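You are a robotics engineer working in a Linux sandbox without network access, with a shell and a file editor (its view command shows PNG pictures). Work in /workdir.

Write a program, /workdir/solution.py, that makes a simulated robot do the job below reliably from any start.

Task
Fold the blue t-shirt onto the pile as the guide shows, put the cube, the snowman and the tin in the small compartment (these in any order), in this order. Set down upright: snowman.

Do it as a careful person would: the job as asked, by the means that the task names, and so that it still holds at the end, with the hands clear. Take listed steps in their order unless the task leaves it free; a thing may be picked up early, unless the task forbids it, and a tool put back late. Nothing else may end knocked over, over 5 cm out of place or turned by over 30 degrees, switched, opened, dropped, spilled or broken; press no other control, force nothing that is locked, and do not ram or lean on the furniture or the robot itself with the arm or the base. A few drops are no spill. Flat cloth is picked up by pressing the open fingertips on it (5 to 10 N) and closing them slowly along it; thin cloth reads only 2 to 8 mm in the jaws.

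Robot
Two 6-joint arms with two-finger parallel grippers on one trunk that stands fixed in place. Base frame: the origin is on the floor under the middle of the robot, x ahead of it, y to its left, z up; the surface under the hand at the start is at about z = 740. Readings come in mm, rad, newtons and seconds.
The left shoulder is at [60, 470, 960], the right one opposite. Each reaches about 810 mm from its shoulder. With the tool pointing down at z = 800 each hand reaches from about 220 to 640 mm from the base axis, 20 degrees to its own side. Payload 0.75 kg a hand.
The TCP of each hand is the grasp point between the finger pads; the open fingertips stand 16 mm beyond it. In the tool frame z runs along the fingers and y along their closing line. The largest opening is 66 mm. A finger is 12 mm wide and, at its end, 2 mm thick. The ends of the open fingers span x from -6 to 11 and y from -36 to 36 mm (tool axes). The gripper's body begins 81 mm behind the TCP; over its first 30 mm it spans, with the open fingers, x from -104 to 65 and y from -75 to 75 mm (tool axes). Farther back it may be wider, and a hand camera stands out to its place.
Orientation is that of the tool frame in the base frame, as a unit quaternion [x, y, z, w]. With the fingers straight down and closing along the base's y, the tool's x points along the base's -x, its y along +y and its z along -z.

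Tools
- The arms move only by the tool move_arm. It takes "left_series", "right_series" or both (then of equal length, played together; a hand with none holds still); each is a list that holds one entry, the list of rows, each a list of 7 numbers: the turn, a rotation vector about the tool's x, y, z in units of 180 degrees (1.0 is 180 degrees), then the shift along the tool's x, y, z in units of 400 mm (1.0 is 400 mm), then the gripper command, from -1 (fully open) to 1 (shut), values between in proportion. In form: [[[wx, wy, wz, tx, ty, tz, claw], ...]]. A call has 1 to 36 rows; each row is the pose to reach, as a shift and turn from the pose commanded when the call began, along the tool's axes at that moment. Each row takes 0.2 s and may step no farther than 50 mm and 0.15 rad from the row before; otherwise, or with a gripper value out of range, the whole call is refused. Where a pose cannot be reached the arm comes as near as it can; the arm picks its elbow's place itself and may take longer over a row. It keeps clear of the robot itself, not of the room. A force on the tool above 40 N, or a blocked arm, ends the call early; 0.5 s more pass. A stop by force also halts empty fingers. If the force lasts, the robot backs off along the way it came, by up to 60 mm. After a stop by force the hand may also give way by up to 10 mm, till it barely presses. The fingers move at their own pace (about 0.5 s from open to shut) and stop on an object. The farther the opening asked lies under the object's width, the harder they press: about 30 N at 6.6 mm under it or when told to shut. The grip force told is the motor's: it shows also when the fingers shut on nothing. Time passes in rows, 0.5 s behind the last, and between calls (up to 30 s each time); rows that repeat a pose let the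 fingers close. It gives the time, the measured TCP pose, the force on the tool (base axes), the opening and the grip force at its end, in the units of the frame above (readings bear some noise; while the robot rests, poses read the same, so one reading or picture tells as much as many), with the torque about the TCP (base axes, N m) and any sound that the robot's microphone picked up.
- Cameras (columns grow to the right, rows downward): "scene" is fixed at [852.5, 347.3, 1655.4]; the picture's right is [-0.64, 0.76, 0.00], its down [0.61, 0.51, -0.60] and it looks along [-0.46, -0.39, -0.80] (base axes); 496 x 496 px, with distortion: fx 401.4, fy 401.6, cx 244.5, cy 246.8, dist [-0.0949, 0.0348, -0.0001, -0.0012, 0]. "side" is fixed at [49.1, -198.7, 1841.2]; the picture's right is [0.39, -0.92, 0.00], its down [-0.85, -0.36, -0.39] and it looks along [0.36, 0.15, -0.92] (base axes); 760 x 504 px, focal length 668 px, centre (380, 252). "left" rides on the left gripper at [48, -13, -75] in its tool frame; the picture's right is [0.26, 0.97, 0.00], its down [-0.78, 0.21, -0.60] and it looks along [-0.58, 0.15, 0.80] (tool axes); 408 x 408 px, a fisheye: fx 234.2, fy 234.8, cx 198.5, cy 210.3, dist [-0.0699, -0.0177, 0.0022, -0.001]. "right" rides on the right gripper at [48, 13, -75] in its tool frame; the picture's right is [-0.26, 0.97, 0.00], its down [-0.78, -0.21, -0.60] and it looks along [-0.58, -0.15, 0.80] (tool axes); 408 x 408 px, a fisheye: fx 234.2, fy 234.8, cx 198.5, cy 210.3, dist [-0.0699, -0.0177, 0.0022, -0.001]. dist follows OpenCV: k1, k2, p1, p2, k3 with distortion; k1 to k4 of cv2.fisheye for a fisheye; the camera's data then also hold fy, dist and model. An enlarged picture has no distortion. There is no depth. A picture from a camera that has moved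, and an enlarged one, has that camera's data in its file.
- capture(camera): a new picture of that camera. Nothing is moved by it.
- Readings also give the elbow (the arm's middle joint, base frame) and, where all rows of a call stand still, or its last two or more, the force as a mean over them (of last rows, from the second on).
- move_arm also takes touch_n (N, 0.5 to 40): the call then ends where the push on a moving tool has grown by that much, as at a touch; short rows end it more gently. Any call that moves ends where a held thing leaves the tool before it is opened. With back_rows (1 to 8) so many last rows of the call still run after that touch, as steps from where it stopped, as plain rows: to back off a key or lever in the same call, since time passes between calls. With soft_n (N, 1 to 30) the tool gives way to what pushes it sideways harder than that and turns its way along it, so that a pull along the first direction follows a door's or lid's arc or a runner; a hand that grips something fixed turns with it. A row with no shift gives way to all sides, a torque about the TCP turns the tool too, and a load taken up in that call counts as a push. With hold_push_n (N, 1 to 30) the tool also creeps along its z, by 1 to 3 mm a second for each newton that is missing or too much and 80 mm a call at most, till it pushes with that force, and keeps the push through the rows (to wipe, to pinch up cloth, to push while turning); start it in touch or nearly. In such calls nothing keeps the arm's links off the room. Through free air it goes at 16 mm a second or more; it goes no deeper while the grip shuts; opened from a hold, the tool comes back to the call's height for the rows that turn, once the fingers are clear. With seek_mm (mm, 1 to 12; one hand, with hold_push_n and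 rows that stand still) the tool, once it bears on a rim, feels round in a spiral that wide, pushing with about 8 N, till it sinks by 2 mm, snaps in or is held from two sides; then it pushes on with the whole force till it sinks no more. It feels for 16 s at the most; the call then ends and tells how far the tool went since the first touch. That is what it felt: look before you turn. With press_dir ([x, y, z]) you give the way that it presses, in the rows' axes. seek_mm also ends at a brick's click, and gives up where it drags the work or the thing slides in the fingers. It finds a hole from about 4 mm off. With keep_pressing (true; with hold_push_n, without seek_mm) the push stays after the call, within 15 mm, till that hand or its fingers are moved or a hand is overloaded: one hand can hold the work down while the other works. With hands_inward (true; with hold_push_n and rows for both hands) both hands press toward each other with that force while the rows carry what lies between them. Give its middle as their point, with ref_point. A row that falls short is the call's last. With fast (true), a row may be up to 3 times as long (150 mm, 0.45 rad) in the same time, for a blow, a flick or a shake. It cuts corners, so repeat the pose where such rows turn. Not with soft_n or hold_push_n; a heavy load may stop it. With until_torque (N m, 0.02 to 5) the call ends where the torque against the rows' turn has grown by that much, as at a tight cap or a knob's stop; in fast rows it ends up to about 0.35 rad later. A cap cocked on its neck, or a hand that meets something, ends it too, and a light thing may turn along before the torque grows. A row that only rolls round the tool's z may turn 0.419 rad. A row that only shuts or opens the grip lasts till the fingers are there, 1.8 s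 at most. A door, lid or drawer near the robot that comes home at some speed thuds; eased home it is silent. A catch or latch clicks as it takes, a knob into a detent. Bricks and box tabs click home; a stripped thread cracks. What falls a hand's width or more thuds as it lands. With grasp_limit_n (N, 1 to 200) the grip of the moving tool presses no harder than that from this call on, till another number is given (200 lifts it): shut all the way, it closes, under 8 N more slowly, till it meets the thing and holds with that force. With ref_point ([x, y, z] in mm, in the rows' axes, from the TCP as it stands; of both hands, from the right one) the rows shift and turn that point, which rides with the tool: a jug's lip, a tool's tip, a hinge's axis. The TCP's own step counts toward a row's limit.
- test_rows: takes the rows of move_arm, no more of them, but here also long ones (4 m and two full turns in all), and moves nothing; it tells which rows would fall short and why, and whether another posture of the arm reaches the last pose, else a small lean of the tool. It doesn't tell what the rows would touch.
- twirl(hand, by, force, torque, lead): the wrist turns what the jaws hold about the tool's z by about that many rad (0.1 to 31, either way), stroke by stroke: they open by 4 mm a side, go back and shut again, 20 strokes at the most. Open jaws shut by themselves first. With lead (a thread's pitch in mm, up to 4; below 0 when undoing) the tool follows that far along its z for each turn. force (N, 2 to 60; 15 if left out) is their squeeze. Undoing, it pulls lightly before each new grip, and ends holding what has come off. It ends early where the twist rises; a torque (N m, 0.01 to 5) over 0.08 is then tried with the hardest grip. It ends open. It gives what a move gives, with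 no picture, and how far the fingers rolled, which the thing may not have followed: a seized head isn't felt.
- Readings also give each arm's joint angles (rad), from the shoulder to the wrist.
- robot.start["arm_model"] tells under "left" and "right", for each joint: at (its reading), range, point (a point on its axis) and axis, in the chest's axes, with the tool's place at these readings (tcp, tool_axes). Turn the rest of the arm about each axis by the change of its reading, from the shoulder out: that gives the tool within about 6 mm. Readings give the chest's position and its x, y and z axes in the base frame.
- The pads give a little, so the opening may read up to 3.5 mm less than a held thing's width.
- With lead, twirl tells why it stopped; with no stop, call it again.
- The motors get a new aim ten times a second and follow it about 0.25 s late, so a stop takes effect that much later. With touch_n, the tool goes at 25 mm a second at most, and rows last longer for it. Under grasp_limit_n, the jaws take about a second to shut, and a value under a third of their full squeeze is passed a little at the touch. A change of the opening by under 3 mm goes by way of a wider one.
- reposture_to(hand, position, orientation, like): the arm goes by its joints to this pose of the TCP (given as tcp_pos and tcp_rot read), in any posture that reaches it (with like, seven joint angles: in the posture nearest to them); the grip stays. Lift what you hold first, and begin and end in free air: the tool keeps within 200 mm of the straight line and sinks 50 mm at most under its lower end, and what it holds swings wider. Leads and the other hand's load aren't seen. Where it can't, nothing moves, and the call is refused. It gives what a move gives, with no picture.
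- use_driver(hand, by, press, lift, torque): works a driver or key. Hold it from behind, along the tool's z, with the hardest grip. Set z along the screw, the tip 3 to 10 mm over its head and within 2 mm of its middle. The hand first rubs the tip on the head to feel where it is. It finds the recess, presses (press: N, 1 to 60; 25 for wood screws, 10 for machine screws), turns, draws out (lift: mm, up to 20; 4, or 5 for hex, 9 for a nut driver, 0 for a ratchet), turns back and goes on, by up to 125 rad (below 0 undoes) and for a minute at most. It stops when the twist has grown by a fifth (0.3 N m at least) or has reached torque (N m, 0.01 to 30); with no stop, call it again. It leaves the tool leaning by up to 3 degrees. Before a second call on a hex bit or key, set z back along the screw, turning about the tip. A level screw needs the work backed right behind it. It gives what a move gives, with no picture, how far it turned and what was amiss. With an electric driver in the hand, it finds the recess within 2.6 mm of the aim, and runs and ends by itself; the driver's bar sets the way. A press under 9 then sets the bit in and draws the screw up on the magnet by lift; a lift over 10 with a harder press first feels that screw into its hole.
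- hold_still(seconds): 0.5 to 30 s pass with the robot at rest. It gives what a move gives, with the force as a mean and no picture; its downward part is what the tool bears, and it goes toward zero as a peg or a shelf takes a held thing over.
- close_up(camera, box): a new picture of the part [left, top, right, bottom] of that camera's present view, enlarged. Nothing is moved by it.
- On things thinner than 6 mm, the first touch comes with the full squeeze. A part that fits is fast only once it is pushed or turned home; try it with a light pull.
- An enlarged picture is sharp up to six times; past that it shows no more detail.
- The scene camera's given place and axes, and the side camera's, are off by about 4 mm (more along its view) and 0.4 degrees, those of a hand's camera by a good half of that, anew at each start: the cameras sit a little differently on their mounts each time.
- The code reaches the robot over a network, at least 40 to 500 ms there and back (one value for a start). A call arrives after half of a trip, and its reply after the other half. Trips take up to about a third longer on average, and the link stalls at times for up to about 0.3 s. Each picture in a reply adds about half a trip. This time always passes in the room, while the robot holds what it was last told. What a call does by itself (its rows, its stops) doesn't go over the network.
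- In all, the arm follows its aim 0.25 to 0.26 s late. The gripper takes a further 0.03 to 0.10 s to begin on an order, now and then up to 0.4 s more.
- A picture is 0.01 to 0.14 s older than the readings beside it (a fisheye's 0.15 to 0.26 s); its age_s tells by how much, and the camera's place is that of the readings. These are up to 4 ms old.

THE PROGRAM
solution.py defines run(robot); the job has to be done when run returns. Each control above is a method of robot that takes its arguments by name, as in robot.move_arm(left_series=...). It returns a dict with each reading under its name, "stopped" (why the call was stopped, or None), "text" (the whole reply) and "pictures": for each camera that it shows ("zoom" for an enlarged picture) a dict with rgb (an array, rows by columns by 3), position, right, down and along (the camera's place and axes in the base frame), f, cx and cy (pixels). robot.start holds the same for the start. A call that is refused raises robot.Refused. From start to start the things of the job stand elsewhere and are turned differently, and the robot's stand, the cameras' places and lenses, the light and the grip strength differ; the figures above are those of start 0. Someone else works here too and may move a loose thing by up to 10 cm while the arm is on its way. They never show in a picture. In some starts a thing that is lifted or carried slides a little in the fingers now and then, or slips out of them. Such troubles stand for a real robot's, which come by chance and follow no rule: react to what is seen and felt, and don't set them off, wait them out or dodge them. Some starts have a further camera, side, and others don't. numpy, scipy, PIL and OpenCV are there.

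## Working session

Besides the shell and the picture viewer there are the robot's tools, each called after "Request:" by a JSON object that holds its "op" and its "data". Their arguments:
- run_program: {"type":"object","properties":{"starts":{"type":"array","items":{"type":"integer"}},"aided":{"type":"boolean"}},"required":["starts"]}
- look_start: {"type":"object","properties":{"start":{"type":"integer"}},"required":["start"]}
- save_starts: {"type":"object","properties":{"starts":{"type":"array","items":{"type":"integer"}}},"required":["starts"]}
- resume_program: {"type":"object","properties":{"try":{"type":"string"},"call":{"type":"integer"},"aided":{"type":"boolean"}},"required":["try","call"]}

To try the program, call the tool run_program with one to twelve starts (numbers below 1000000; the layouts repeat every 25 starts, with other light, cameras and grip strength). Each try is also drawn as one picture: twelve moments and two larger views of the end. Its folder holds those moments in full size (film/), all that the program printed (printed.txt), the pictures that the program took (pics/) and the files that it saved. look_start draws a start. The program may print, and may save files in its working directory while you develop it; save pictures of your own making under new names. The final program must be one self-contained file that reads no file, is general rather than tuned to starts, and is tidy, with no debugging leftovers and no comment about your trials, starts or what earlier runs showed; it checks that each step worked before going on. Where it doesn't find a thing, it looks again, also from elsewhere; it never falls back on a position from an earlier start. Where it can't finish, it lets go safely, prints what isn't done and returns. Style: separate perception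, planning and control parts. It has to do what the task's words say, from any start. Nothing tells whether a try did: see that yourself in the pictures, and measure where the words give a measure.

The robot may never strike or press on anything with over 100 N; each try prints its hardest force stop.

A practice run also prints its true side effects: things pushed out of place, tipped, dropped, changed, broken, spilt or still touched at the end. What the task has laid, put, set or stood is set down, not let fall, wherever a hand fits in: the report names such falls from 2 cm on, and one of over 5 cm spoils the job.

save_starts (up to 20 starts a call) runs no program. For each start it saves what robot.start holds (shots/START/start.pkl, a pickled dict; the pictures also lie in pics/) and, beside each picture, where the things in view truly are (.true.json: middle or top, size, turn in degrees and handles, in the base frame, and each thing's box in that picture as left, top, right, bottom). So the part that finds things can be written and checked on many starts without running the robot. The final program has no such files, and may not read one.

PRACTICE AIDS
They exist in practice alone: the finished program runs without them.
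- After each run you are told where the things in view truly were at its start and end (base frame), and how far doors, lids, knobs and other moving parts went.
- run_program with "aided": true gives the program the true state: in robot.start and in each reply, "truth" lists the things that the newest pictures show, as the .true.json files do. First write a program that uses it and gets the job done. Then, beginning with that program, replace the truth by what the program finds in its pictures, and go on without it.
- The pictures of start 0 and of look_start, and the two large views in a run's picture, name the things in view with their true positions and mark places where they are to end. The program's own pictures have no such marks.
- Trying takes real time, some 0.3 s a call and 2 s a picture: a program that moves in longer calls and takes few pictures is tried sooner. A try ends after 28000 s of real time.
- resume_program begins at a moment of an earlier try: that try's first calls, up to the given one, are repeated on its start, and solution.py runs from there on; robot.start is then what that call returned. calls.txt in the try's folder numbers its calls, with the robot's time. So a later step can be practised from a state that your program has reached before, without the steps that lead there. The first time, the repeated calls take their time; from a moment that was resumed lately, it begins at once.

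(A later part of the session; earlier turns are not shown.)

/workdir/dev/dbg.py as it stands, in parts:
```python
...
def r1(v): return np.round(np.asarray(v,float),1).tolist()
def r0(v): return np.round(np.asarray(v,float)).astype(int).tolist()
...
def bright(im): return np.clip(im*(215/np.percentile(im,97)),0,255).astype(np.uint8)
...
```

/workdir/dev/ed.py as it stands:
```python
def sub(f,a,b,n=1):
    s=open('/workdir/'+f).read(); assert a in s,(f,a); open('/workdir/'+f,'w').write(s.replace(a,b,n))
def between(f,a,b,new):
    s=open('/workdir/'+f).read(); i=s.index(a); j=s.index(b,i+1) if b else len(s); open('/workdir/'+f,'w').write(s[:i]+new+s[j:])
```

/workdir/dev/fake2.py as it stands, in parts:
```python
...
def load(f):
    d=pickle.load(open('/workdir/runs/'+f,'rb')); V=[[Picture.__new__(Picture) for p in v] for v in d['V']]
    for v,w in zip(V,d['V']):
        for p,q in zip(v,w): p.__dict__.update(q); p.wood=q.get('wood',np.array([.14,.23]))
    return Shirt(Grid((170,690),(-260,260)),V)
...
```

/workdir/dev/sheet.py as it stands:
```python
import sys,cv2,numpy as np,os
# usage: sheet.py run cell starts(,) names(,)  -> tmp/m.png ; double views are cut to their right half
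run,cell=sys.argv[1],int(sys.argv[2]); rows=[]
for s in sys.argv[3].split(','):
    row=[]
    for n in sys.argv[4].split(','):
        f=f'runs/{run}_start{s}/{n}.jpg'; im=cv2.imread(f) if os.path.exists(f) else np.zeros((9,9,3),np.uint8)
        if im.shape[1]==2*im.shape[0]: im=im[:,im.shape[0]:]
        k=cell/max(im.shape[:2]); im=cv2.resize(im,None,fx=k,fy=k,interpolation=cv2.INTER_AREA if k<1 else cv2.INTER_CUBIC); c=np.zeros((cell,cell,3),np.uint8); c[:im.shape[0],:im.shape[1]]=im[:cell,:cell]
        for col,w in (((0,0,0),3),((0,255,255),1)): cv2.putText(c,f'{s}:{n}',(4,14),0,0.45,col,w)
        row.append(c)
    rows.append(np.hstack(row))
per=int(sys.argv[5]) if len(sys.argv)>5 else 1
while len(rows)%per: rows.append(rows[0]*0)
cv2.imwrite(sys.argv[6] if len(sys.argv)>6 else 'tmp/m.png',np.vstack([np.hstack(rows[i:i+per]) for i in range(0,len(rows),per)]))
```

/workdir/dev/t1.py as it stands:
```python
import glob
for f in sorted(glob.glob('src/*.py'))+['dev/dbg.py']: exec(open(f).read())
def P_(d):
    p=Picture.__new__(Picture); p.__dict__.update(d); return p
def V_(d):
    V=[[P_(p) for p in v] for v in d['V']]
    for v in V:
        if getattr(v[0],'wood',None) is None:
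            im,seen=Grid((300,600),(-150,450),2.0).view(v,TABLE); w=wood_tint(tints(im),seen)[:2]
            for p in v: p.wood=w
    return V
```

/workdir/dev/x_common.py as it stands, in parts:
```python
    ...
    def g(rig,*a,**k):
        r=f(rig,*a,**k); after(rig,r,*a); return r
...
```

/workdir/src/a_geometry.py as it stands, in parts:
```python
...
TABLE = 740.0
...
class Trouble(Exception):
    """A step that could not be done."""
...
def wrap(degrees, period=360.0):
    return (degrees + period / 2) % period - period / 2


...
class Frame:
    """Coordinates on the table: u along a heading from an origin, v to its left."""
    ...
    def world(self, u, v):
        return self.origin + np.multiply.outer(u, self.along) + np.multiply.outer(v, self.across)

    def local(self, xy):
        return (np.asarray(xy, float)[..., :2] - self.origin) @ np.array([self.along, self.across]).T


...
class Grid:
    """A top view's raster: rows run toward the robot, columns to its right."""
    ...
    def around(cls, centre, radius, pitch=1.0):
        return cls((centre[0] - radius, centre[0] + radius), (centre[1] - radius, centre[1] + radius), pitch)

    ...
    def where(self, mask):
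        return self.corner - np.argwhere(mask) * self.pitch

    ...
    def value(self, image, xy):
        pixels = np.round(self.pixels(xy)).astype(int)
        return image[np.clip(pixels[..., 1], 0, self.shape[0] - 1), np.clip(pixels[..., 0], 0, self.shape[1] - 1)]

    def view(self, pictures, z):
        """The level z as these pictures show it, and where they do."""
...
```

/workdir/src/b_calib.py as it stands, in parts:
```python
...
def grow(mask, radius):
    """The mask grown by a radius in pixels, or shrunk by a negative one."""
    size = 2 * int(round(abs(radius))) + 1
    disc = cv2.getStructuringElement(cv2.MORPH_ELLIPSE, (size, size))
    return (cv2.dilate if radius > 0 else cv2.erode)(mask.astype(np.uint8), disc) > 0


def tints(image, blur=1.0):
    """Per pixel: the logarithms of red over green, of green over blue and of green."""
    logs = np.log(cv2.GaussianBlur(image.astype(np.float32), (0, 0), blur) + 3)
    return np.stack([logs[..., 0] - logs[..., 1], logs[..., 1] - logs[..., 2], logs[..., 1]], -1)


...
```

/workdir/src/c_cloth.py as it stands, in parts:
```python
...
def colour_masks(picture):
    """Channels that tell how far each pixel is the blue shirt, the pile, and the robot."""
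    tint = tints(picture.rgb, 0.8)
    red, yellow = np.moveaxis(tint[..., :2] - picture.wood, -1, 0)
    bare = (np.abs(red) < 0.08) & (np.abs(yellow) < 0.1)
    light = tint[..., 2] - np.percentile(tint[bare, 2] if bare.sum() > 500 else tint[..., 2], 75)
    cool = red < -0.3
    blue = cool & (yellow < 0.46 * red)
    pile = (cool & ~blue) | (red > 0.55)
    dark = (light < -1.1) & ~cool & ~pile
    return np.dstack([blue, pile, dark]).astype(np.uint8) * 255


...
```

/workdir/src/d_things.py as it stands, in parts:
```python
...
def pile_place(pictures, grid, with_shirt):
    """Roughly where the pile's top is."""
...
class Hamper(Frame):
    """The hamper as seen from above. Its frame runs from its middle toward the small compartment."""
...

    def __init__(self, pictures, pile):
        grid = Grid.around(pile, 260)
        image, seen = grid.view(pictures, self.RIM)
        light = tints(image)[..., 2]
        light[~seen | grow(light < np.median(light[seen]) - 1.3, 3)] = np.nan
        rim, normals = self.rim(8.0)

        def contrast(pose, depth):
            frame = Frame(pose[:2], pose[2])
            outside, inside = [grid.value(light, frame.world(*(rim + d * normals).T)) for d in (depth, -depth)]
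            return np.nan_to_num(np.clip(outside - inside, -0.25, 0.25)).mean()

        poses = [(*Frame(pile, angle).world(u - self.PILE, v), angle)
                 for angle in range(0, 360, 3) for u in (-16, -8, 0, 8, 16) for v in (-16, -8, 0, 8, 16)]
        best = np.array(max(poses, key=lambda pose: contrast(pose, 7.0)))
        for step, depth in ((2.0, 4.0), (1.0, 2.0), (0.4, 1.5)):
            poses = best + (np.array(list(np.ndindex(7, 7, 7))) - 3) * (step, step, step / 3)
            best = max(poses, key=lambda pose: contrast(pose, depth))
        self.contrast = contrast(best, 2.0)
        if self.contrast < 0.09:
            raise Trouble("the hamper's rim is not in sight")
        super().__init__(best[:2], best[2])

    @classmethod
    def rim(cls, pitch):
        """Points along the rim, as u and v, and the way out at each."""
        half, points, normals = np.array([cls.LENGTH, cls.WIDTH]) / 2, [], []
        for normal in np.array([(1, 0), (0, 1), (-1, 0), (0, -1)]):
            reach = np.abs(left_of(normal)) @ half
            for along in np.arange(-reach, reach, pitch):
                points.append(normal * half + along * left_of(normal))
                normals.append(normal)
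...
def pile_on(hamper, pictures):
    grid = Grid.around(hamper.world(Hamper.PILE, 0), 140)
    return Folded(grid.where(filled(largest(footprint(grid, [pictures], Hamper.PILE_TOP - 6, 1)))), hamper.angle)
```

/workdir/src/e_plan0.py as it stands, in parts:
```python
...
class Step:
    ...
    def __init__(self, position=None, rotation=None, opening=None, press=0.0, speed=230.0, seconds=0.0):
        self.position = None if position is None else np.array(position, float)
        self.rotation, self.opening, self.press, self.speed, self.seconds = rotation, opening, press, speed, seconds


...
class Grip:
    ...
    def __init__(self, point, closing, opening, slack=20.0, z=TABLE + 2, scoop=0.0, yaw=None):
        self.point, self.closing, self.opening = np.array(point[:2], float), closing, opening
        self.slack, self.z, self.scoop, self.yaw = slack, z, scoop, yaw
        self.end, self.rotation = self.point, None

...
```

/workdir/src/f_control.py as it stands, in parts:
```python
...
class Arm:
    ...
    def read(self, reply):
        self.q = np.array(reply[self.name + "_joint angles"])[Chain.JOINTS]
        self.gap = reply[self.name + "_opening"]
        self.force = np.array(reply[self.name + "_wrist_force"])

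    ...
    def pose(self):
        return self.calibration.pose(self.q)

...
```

View /workdir/tmp/m.png

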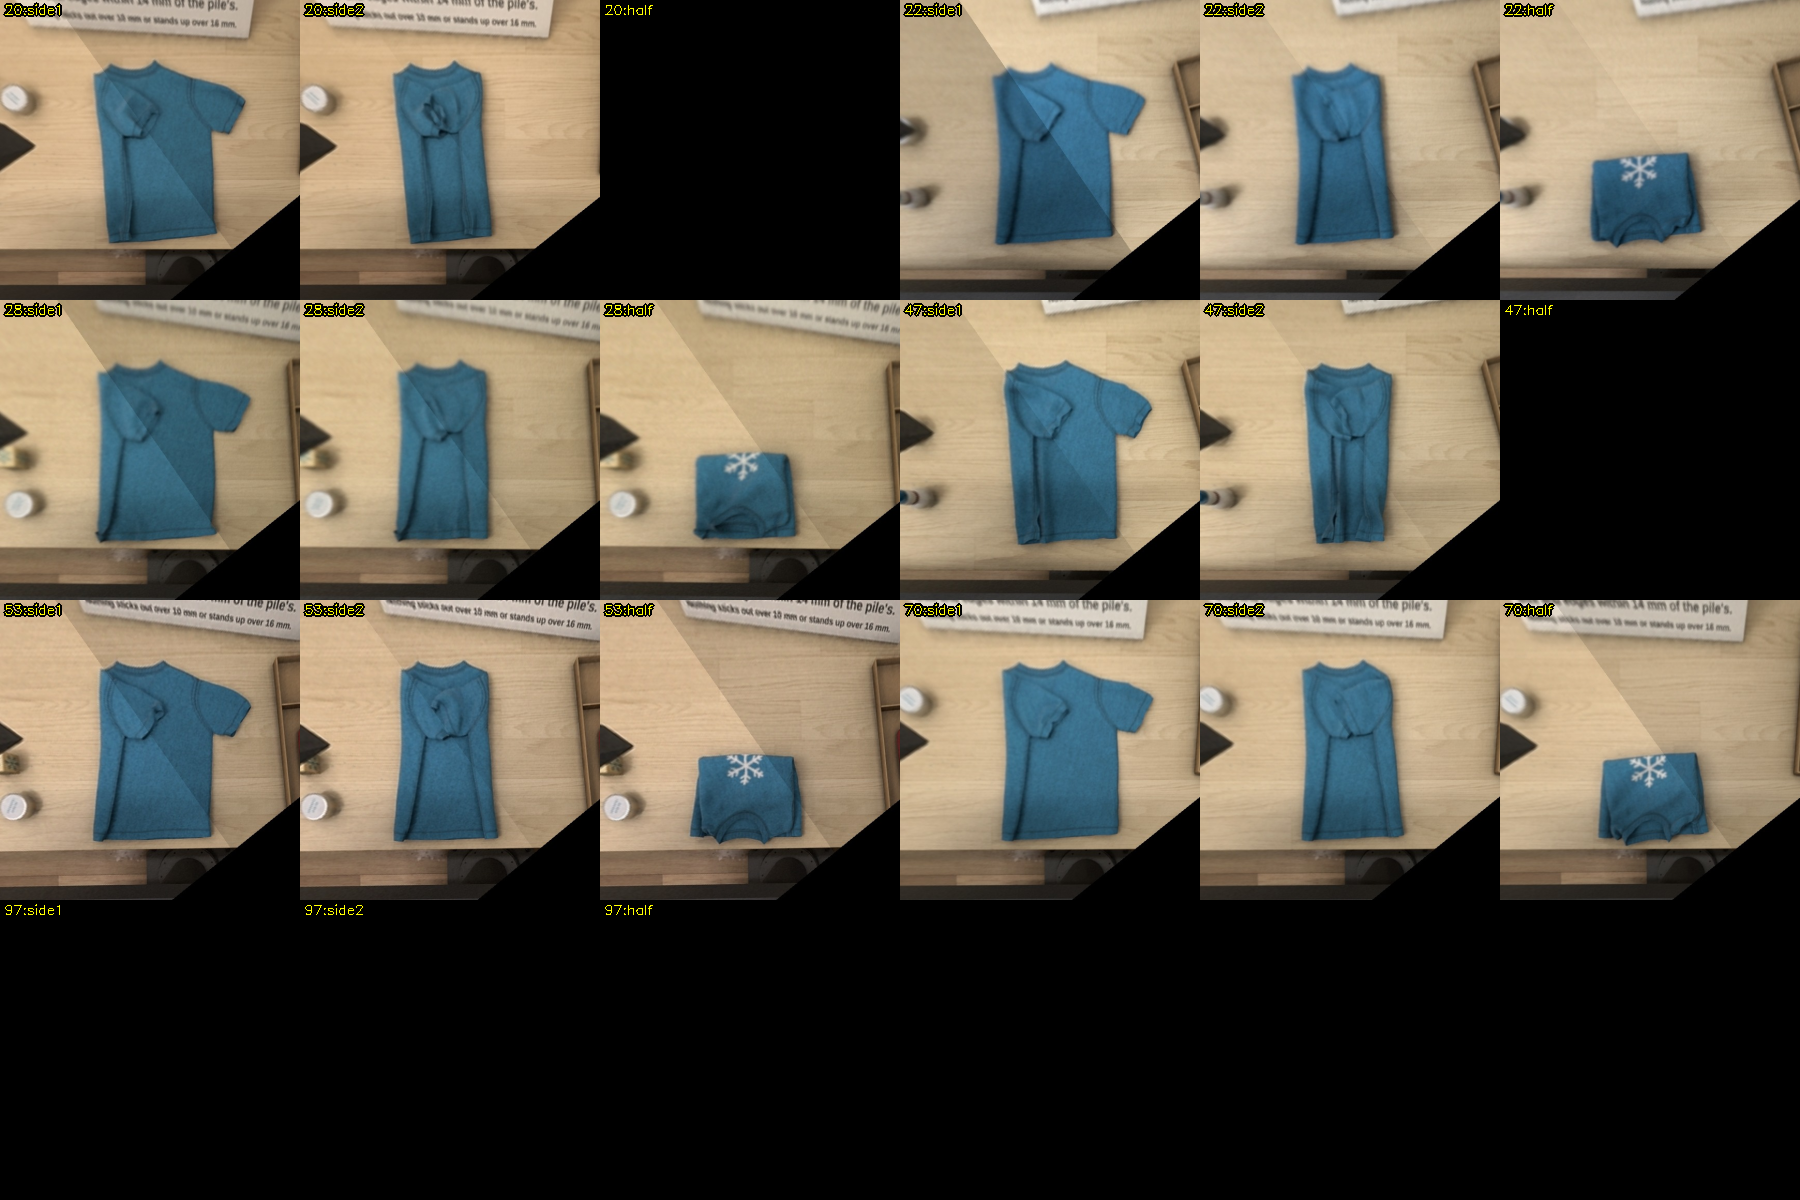

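```bash
cd /workdir; python3 dev/sheet.py 014 460 28 length_scene,t_pinch_scene,t_over_scene,t_laid_scene 1 tmp/a.png;  python3 dev/sheet.py 014 460 28 ham2,ham3,t_end_scene,t_end_side 1 tmp/b.png; python3 - <<'E'
exec(open('dev/t1.py').read())
cells=[]
for n in (22,28,53,70):
    d=pickle.load(open(f'runs/014_start{n}/half.pkl','rb')); V=V_(d); c=d['things']['blue baby t-shirt']['centre']; g=Grid.around(c,138,0.6)
    cells.append(bright(g.view(V[0],752)[0])[:460,:460,::-1])
cv2.imwrite('tmp/m.png',np.vstack([np.hstack(cells),cv2.imread('tmp/a.png'),cv2.imread('tmp/b.png')]))
E
```

```text
(no output)
```

View /workdir/tmp/m.png

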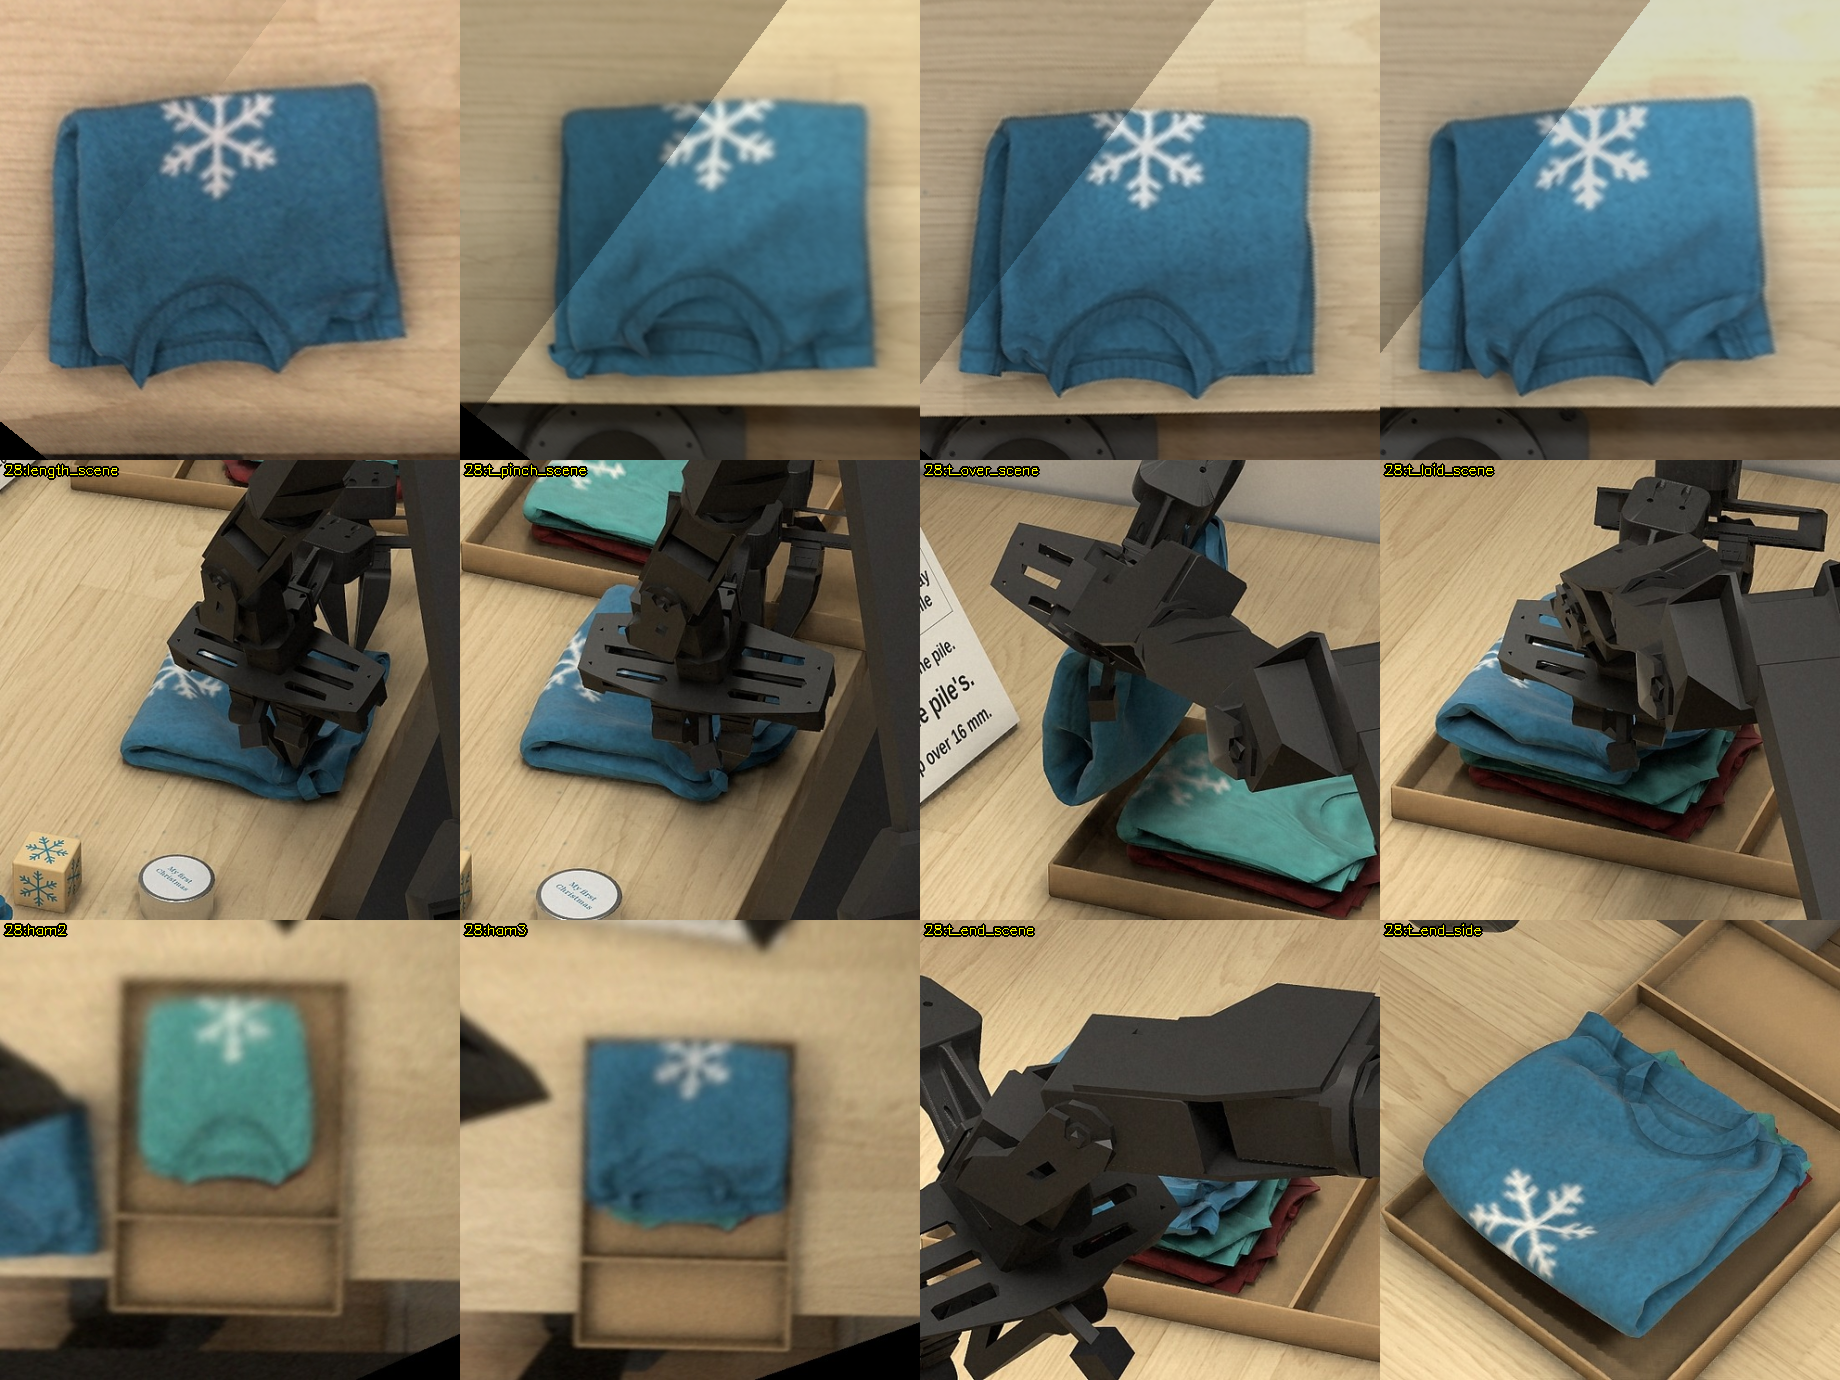

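```bash
cd /workdir
python3 - <<'E'
exec(open('dev/t1.py').read())
cells=[]
for f in sorted(glob.glob('runs/014_start*/ham*.pkl')):
    d=pickle.load(open(f,'rb')); V=V_(d); t=d['things']['brown gift hamper']['centre']; w=f[-5] in '34'
    try:
        p=pile_place(V[0],Grid.around(t,230,2.0),w); H=Hamper.__new__(Hamper)
        try: H.__init__(V[0],p)
        except Trouble as e: print(f,e,H.contrast,r0(p-t[:2])); g=Grid.around(t,230); cells+=[bright(g.view(V[0],764)[0]),cv2.resize(colour_masks(V[0][0]),(460,460))]; continue
        print(f,r0(H.origin-t[:2]),round(H.contrast,2),r0(H.local(p)))
    except Trouble as e: print(f,e)
cv2.imwrite('tmp/m.png',np.hstack(cells)[...,::-1])
E
```

```text
runs/014_start22/ham0.pkl [9, -3] 0.15 [-43, -1]
runs/014_start22/ham1.pkl [9, -4] 0.16 [-39, -15]
runs/014_start22/ham2.pkl [0, -4] 0.16 [-45, -15]
runs/014_start28/ham0.pkl [2, -20] 0.18 [-43, -6]
runs/014_start28/ham1.pkl [4, -20] 0.15 [-39, -8]
runs/014_start28/ham2.pkl [5, -20] 0.15 [-37, -11]
runs/014_start28/ham3.pkl [6, -14] 0.16 [-50, 1]
runs/014_start28/ham4.pkl [1, -20] 0.17 [-56, 0]
runs/014_start53/ham0.pkl [2, 0] 0.12 [-43, -2]
runs/014_start53/ham1.pkl the hamper's rim is not in sight 0.08285721 [43, 11]
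runs/014_start70/ham0.pkl [-3, 5] 0.16 [-43, -1]
runs/014_start70/ham1.pkl [-8, 6] 0.14 [-44, -12]
runs/014_start70/ham2.pkl [0, 2] 0.14 [-37, -13]
```

View /workdir/tmp/m.png

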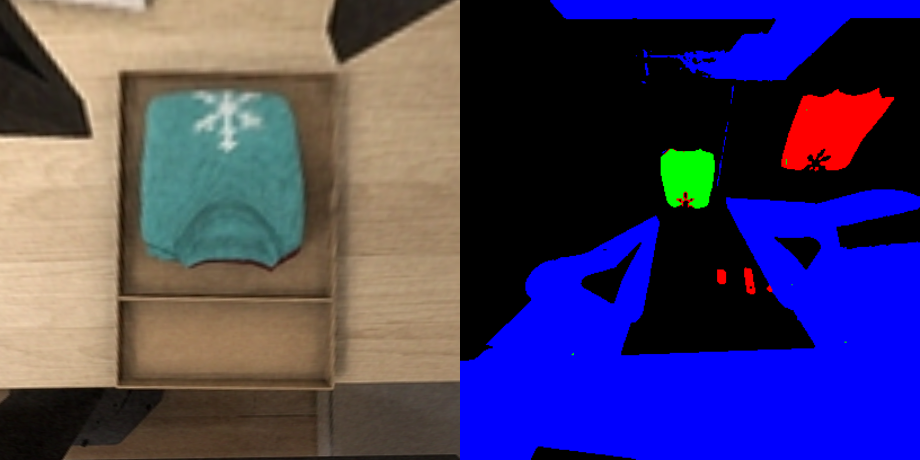

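```bash
cd /workdir; python3 - <<'E'
exec(open('dev/ed.py').read())
between('src/d_things.py','    def __init__(self, pictures, pile):','    @classmethod','''    def __init__(self, pictures, pile):
        grid, levels = Grid.around(pile, 260), []
        for z in (self.RIM, TABLE):
            image, seen = grid.view(pictures, z)
            red, _, light = np.moveaxis(tints(image), -1, 0)
            hidden = ~seen | grow(grow(light < np.median(light[seen]) - 1.2, -3), 6)
            levels.append(np.where(hidden, np.nan, light - 2 * np.abs(red - pictures[0].wood[0])))
        rim, normals = self.rim(8.0)

        def contrast(pose, depth):
            """How much more the outside is like the table than the inside. A wall that shows ends on the table."""
            frame = Frame(pose[:2], pose[2])
            shows = ((frame.local(pictures[0].position) - rim) * normals).sum(1) > 0
            points = frame.world(*(rim + np.multiply.outer([depth, -depth, -depth - 4], normals)).transpose(2, 0, 1))
            outside, *inside = np.where(shows, *[grid.value(level, points) for level in levels[::-1]])
            return np.nan_to_num(np.clip(outside - np.mean(inside, 0), -0.15, 0.35)).mean()

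        poses = [(*Frame(pile, angle).world(u - self.PILE, v), angle)
                 for angle in range(0, 360, 3) for u in (-16, -8, 0, 8, 16) for v in (-16, -8, 0, 8, 16)]
        best = np.array(max(poses, key=lambda pose: contrast(pose, 7.0)))
        for step, depth in ((2.0, 4.0), (1.0, 2.0), (0.4, 1.5)):
            poses = best + (np.array(list(np.ndindex(7, 7, 7))) - 3) * (step, step, step / 3)
            best = max(poses, key=lambda pose: contrast(pose, depth))
        self.contrast = contrast(best, 2.0)
        if self.contrast < 0.1:
            raise Trouble("the hamper's rim is not in sight")
        super().__init__(best[:2], best[2])

''')
sub('src/c_cloth.py',"""    pile = (cool & ~blue) | (red > 0.55)
    dark = (light < -1.1) & ~cool & ~pile
    return np.dstack([blue, pile, dark])""","""    dark = (light < -1.1) & ~cool & (red < 0.55)
    return np.dstack([blue, cool & ~blue, dark])""")
sub('src/c_cloth.py',"the pile, and","the pile's top, and")
sub('src/d_things.py',"Hamper.PILE_TOP - 6","Hamper.PILE_TOP - 8")
E
cat > dev/v8.py <<'E'
exec(open('dev/t1.py').read())
for f in sorted(glob.glob('runs/014_start*/ham*.pkl'))+sorted(glob.glob('runs/00[678]_start*/map.pkl'))[::2]:
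    d=pickle.load(open(f,'rb')); V=V_(d if 'V' in d else dict(V=[d['pics']])); w=f[-5] in '34'
    if 'brown gift hamper' not in d['things']: continue
    t=d['things']['brown gift hamper']; 
    try:
        p=pile_place(V[0],Grid.around(t['centre'],230,2.0),w); H=Hamper(V[0],p); P=None if w else pile_on(H,V[0])
        print(f[5:],r0(H.origin-t['centre'][:2]),r1(wrap(H.angle-t['yaw']-90,180)),round(H.contrast,2),'cam',r0(H.local(V[0][0].position)),P and r0([*H.local(P.frame.origin),P.frame.angle-H.angle,P.length,P.width]))
    except Trouble as e: print(f,e)
E
python3 dev/v8.py
```

```text
014_start22/ham0.pkl [6, -4] 0.1 0.24 cam [-5, 19] [-47, -1, 2, 163, 158]
014_start22/ham1.pkl [6, -3] 0.0 0.25 cam [6, -27] [-50, -12, 2, 164, 160]
014_start22/ham2.pkl [7, -3] -0.4 0.25 cam [15, -11] [-46, -13, 1, 163, 160]
014_start28/ham0.pkl [1, -18] -0.9 0.31 cam [-4, 36] [-49, -8, 2, 164, 158]
014_start28/ham1.pkl [3, -17] -0.6 0.28 cam [6, -19] [-47, -4, 2, 165, 158]
014_start28/ham2.pkl [4, -16] 0.1 0.25 cam [19, -13] [-47, -6, 1, 164, 158]
014_start28/ham3.pkl [5, -14] -0.7 0.29 cam [-22, -2] None
014_start28/ham4.pkl [1, -20] -0.4 0.3 cam [-7, 25] None
014_start53/ham0.pkl [0, 7] 0.3 0.31 cam [-2, 4] [-48, -8, 2, 163, 155]
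014_start53/ham1.pkl [4, 7] 0.2 0.27 cam [4, -17] [-46, -3, 2, 164, 155]
014_start70/ham0.pkl [-5, 12] -0.3 0.29 cam [-34, -8] [-47, -8, 2, 163, 154]
014_start70/ham1.pkl [0, 13] 0.0 0.24 cam [1, -19] [-44, -4, 1, 162, 155]
014_start70/ham2.pkl [-2, 7] 1.7 0.22 cam [10, -9] [-47, -6, 1, 163, 155]
006_start10/map.pkl [0, 0] -0.1 0.35 cam [-813, 932] [-51, -7, 4, 172, 157]
006_start3/map.pkl [15, 1] -0.1 0.34 cam [-323, 1453] [-46, -4, 4, 168, 164]
007_start20/map.pkl [-3, 1] -0.4 0.34 cam [-79, 1141] [-45, -6, 5, 169, 161]
007_start24/map.pkl [-18, -19] 0.3 0.28 cam [-136, 1138] [-48, -8, 5, 172, 168]
008_start20/map.pkl [-3, 2] -0.3 0.34 cam [-76, 1141] [-45, -7, 5, 169, 161]
008_start24/map.pkl [-18, -19] 0.3 0.28 cam [-136, 1138] [-48, -8, 5, 172, 168]
008_start3/map.pkl [15, 1] -0.3 0.34 cam [-326, 1453] [-46, -4, 4, 168, 164]
008_start47/map.pkl [6, -18] 0.1 0.32 cam [-377, 1076] [-48, -7, 4, 173, 166]
008_start53/map.pkl [0, 5] 1.9 0.24 cam [-513, 16] [-49, 5, 5, 174, 138]
008_start72/map.pkl [7, 15] -0.1 0.34 cam [386, 916] [-51, -8, 5, 168, 155]
```

```bash
cd /workdir; wc -l src/*.py dev/*.py
```

```text
   274 src/a_geometry.py
   156 src/b_calib.py
   137 src/c_cloth.py
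    77 src/d_things.py
   217 src/e_plan0.py
   237 src/f_control.py
    64 src/f_hands.py
    63 src/g_setup.py
    53 dev/dbg.py
    16 dev/e1.py
    75 dev/e12.py
    89 dev/e13.py
   145 dev/e14.py
    26 dev/e2.py
    28 dev/e3.py
    13 dev/e4.py
    39 dev/e5.py
     5 dev/e6.py
     3 dev/e7.py
    48 dev/e8.py
     4 dev/ed.py
    41 dev/fake.py
    30 dev/fake2.py
    27 dev/fit1.py
     9 dev/fit2.py
    45 dev/fit3.py
     8 dev/heap.py
    67 dev/lib0.py
    12 dev/mont.py
    17 dev/overview.py
    19 dev/reg0.py
    63 dev/reg1.py
    15 dev/sheet.py
    11 dev/t1.py
     9 dev/v1.py
    27 dev/v2.py
    14 dev/v3.py
    11 dev/v4.py
    10 dev/v5.py
     4 dev/v6.py
    10 dev/v7.py
     9 dev/v8.py
    31 dev/x_common.py
  2258 total
```

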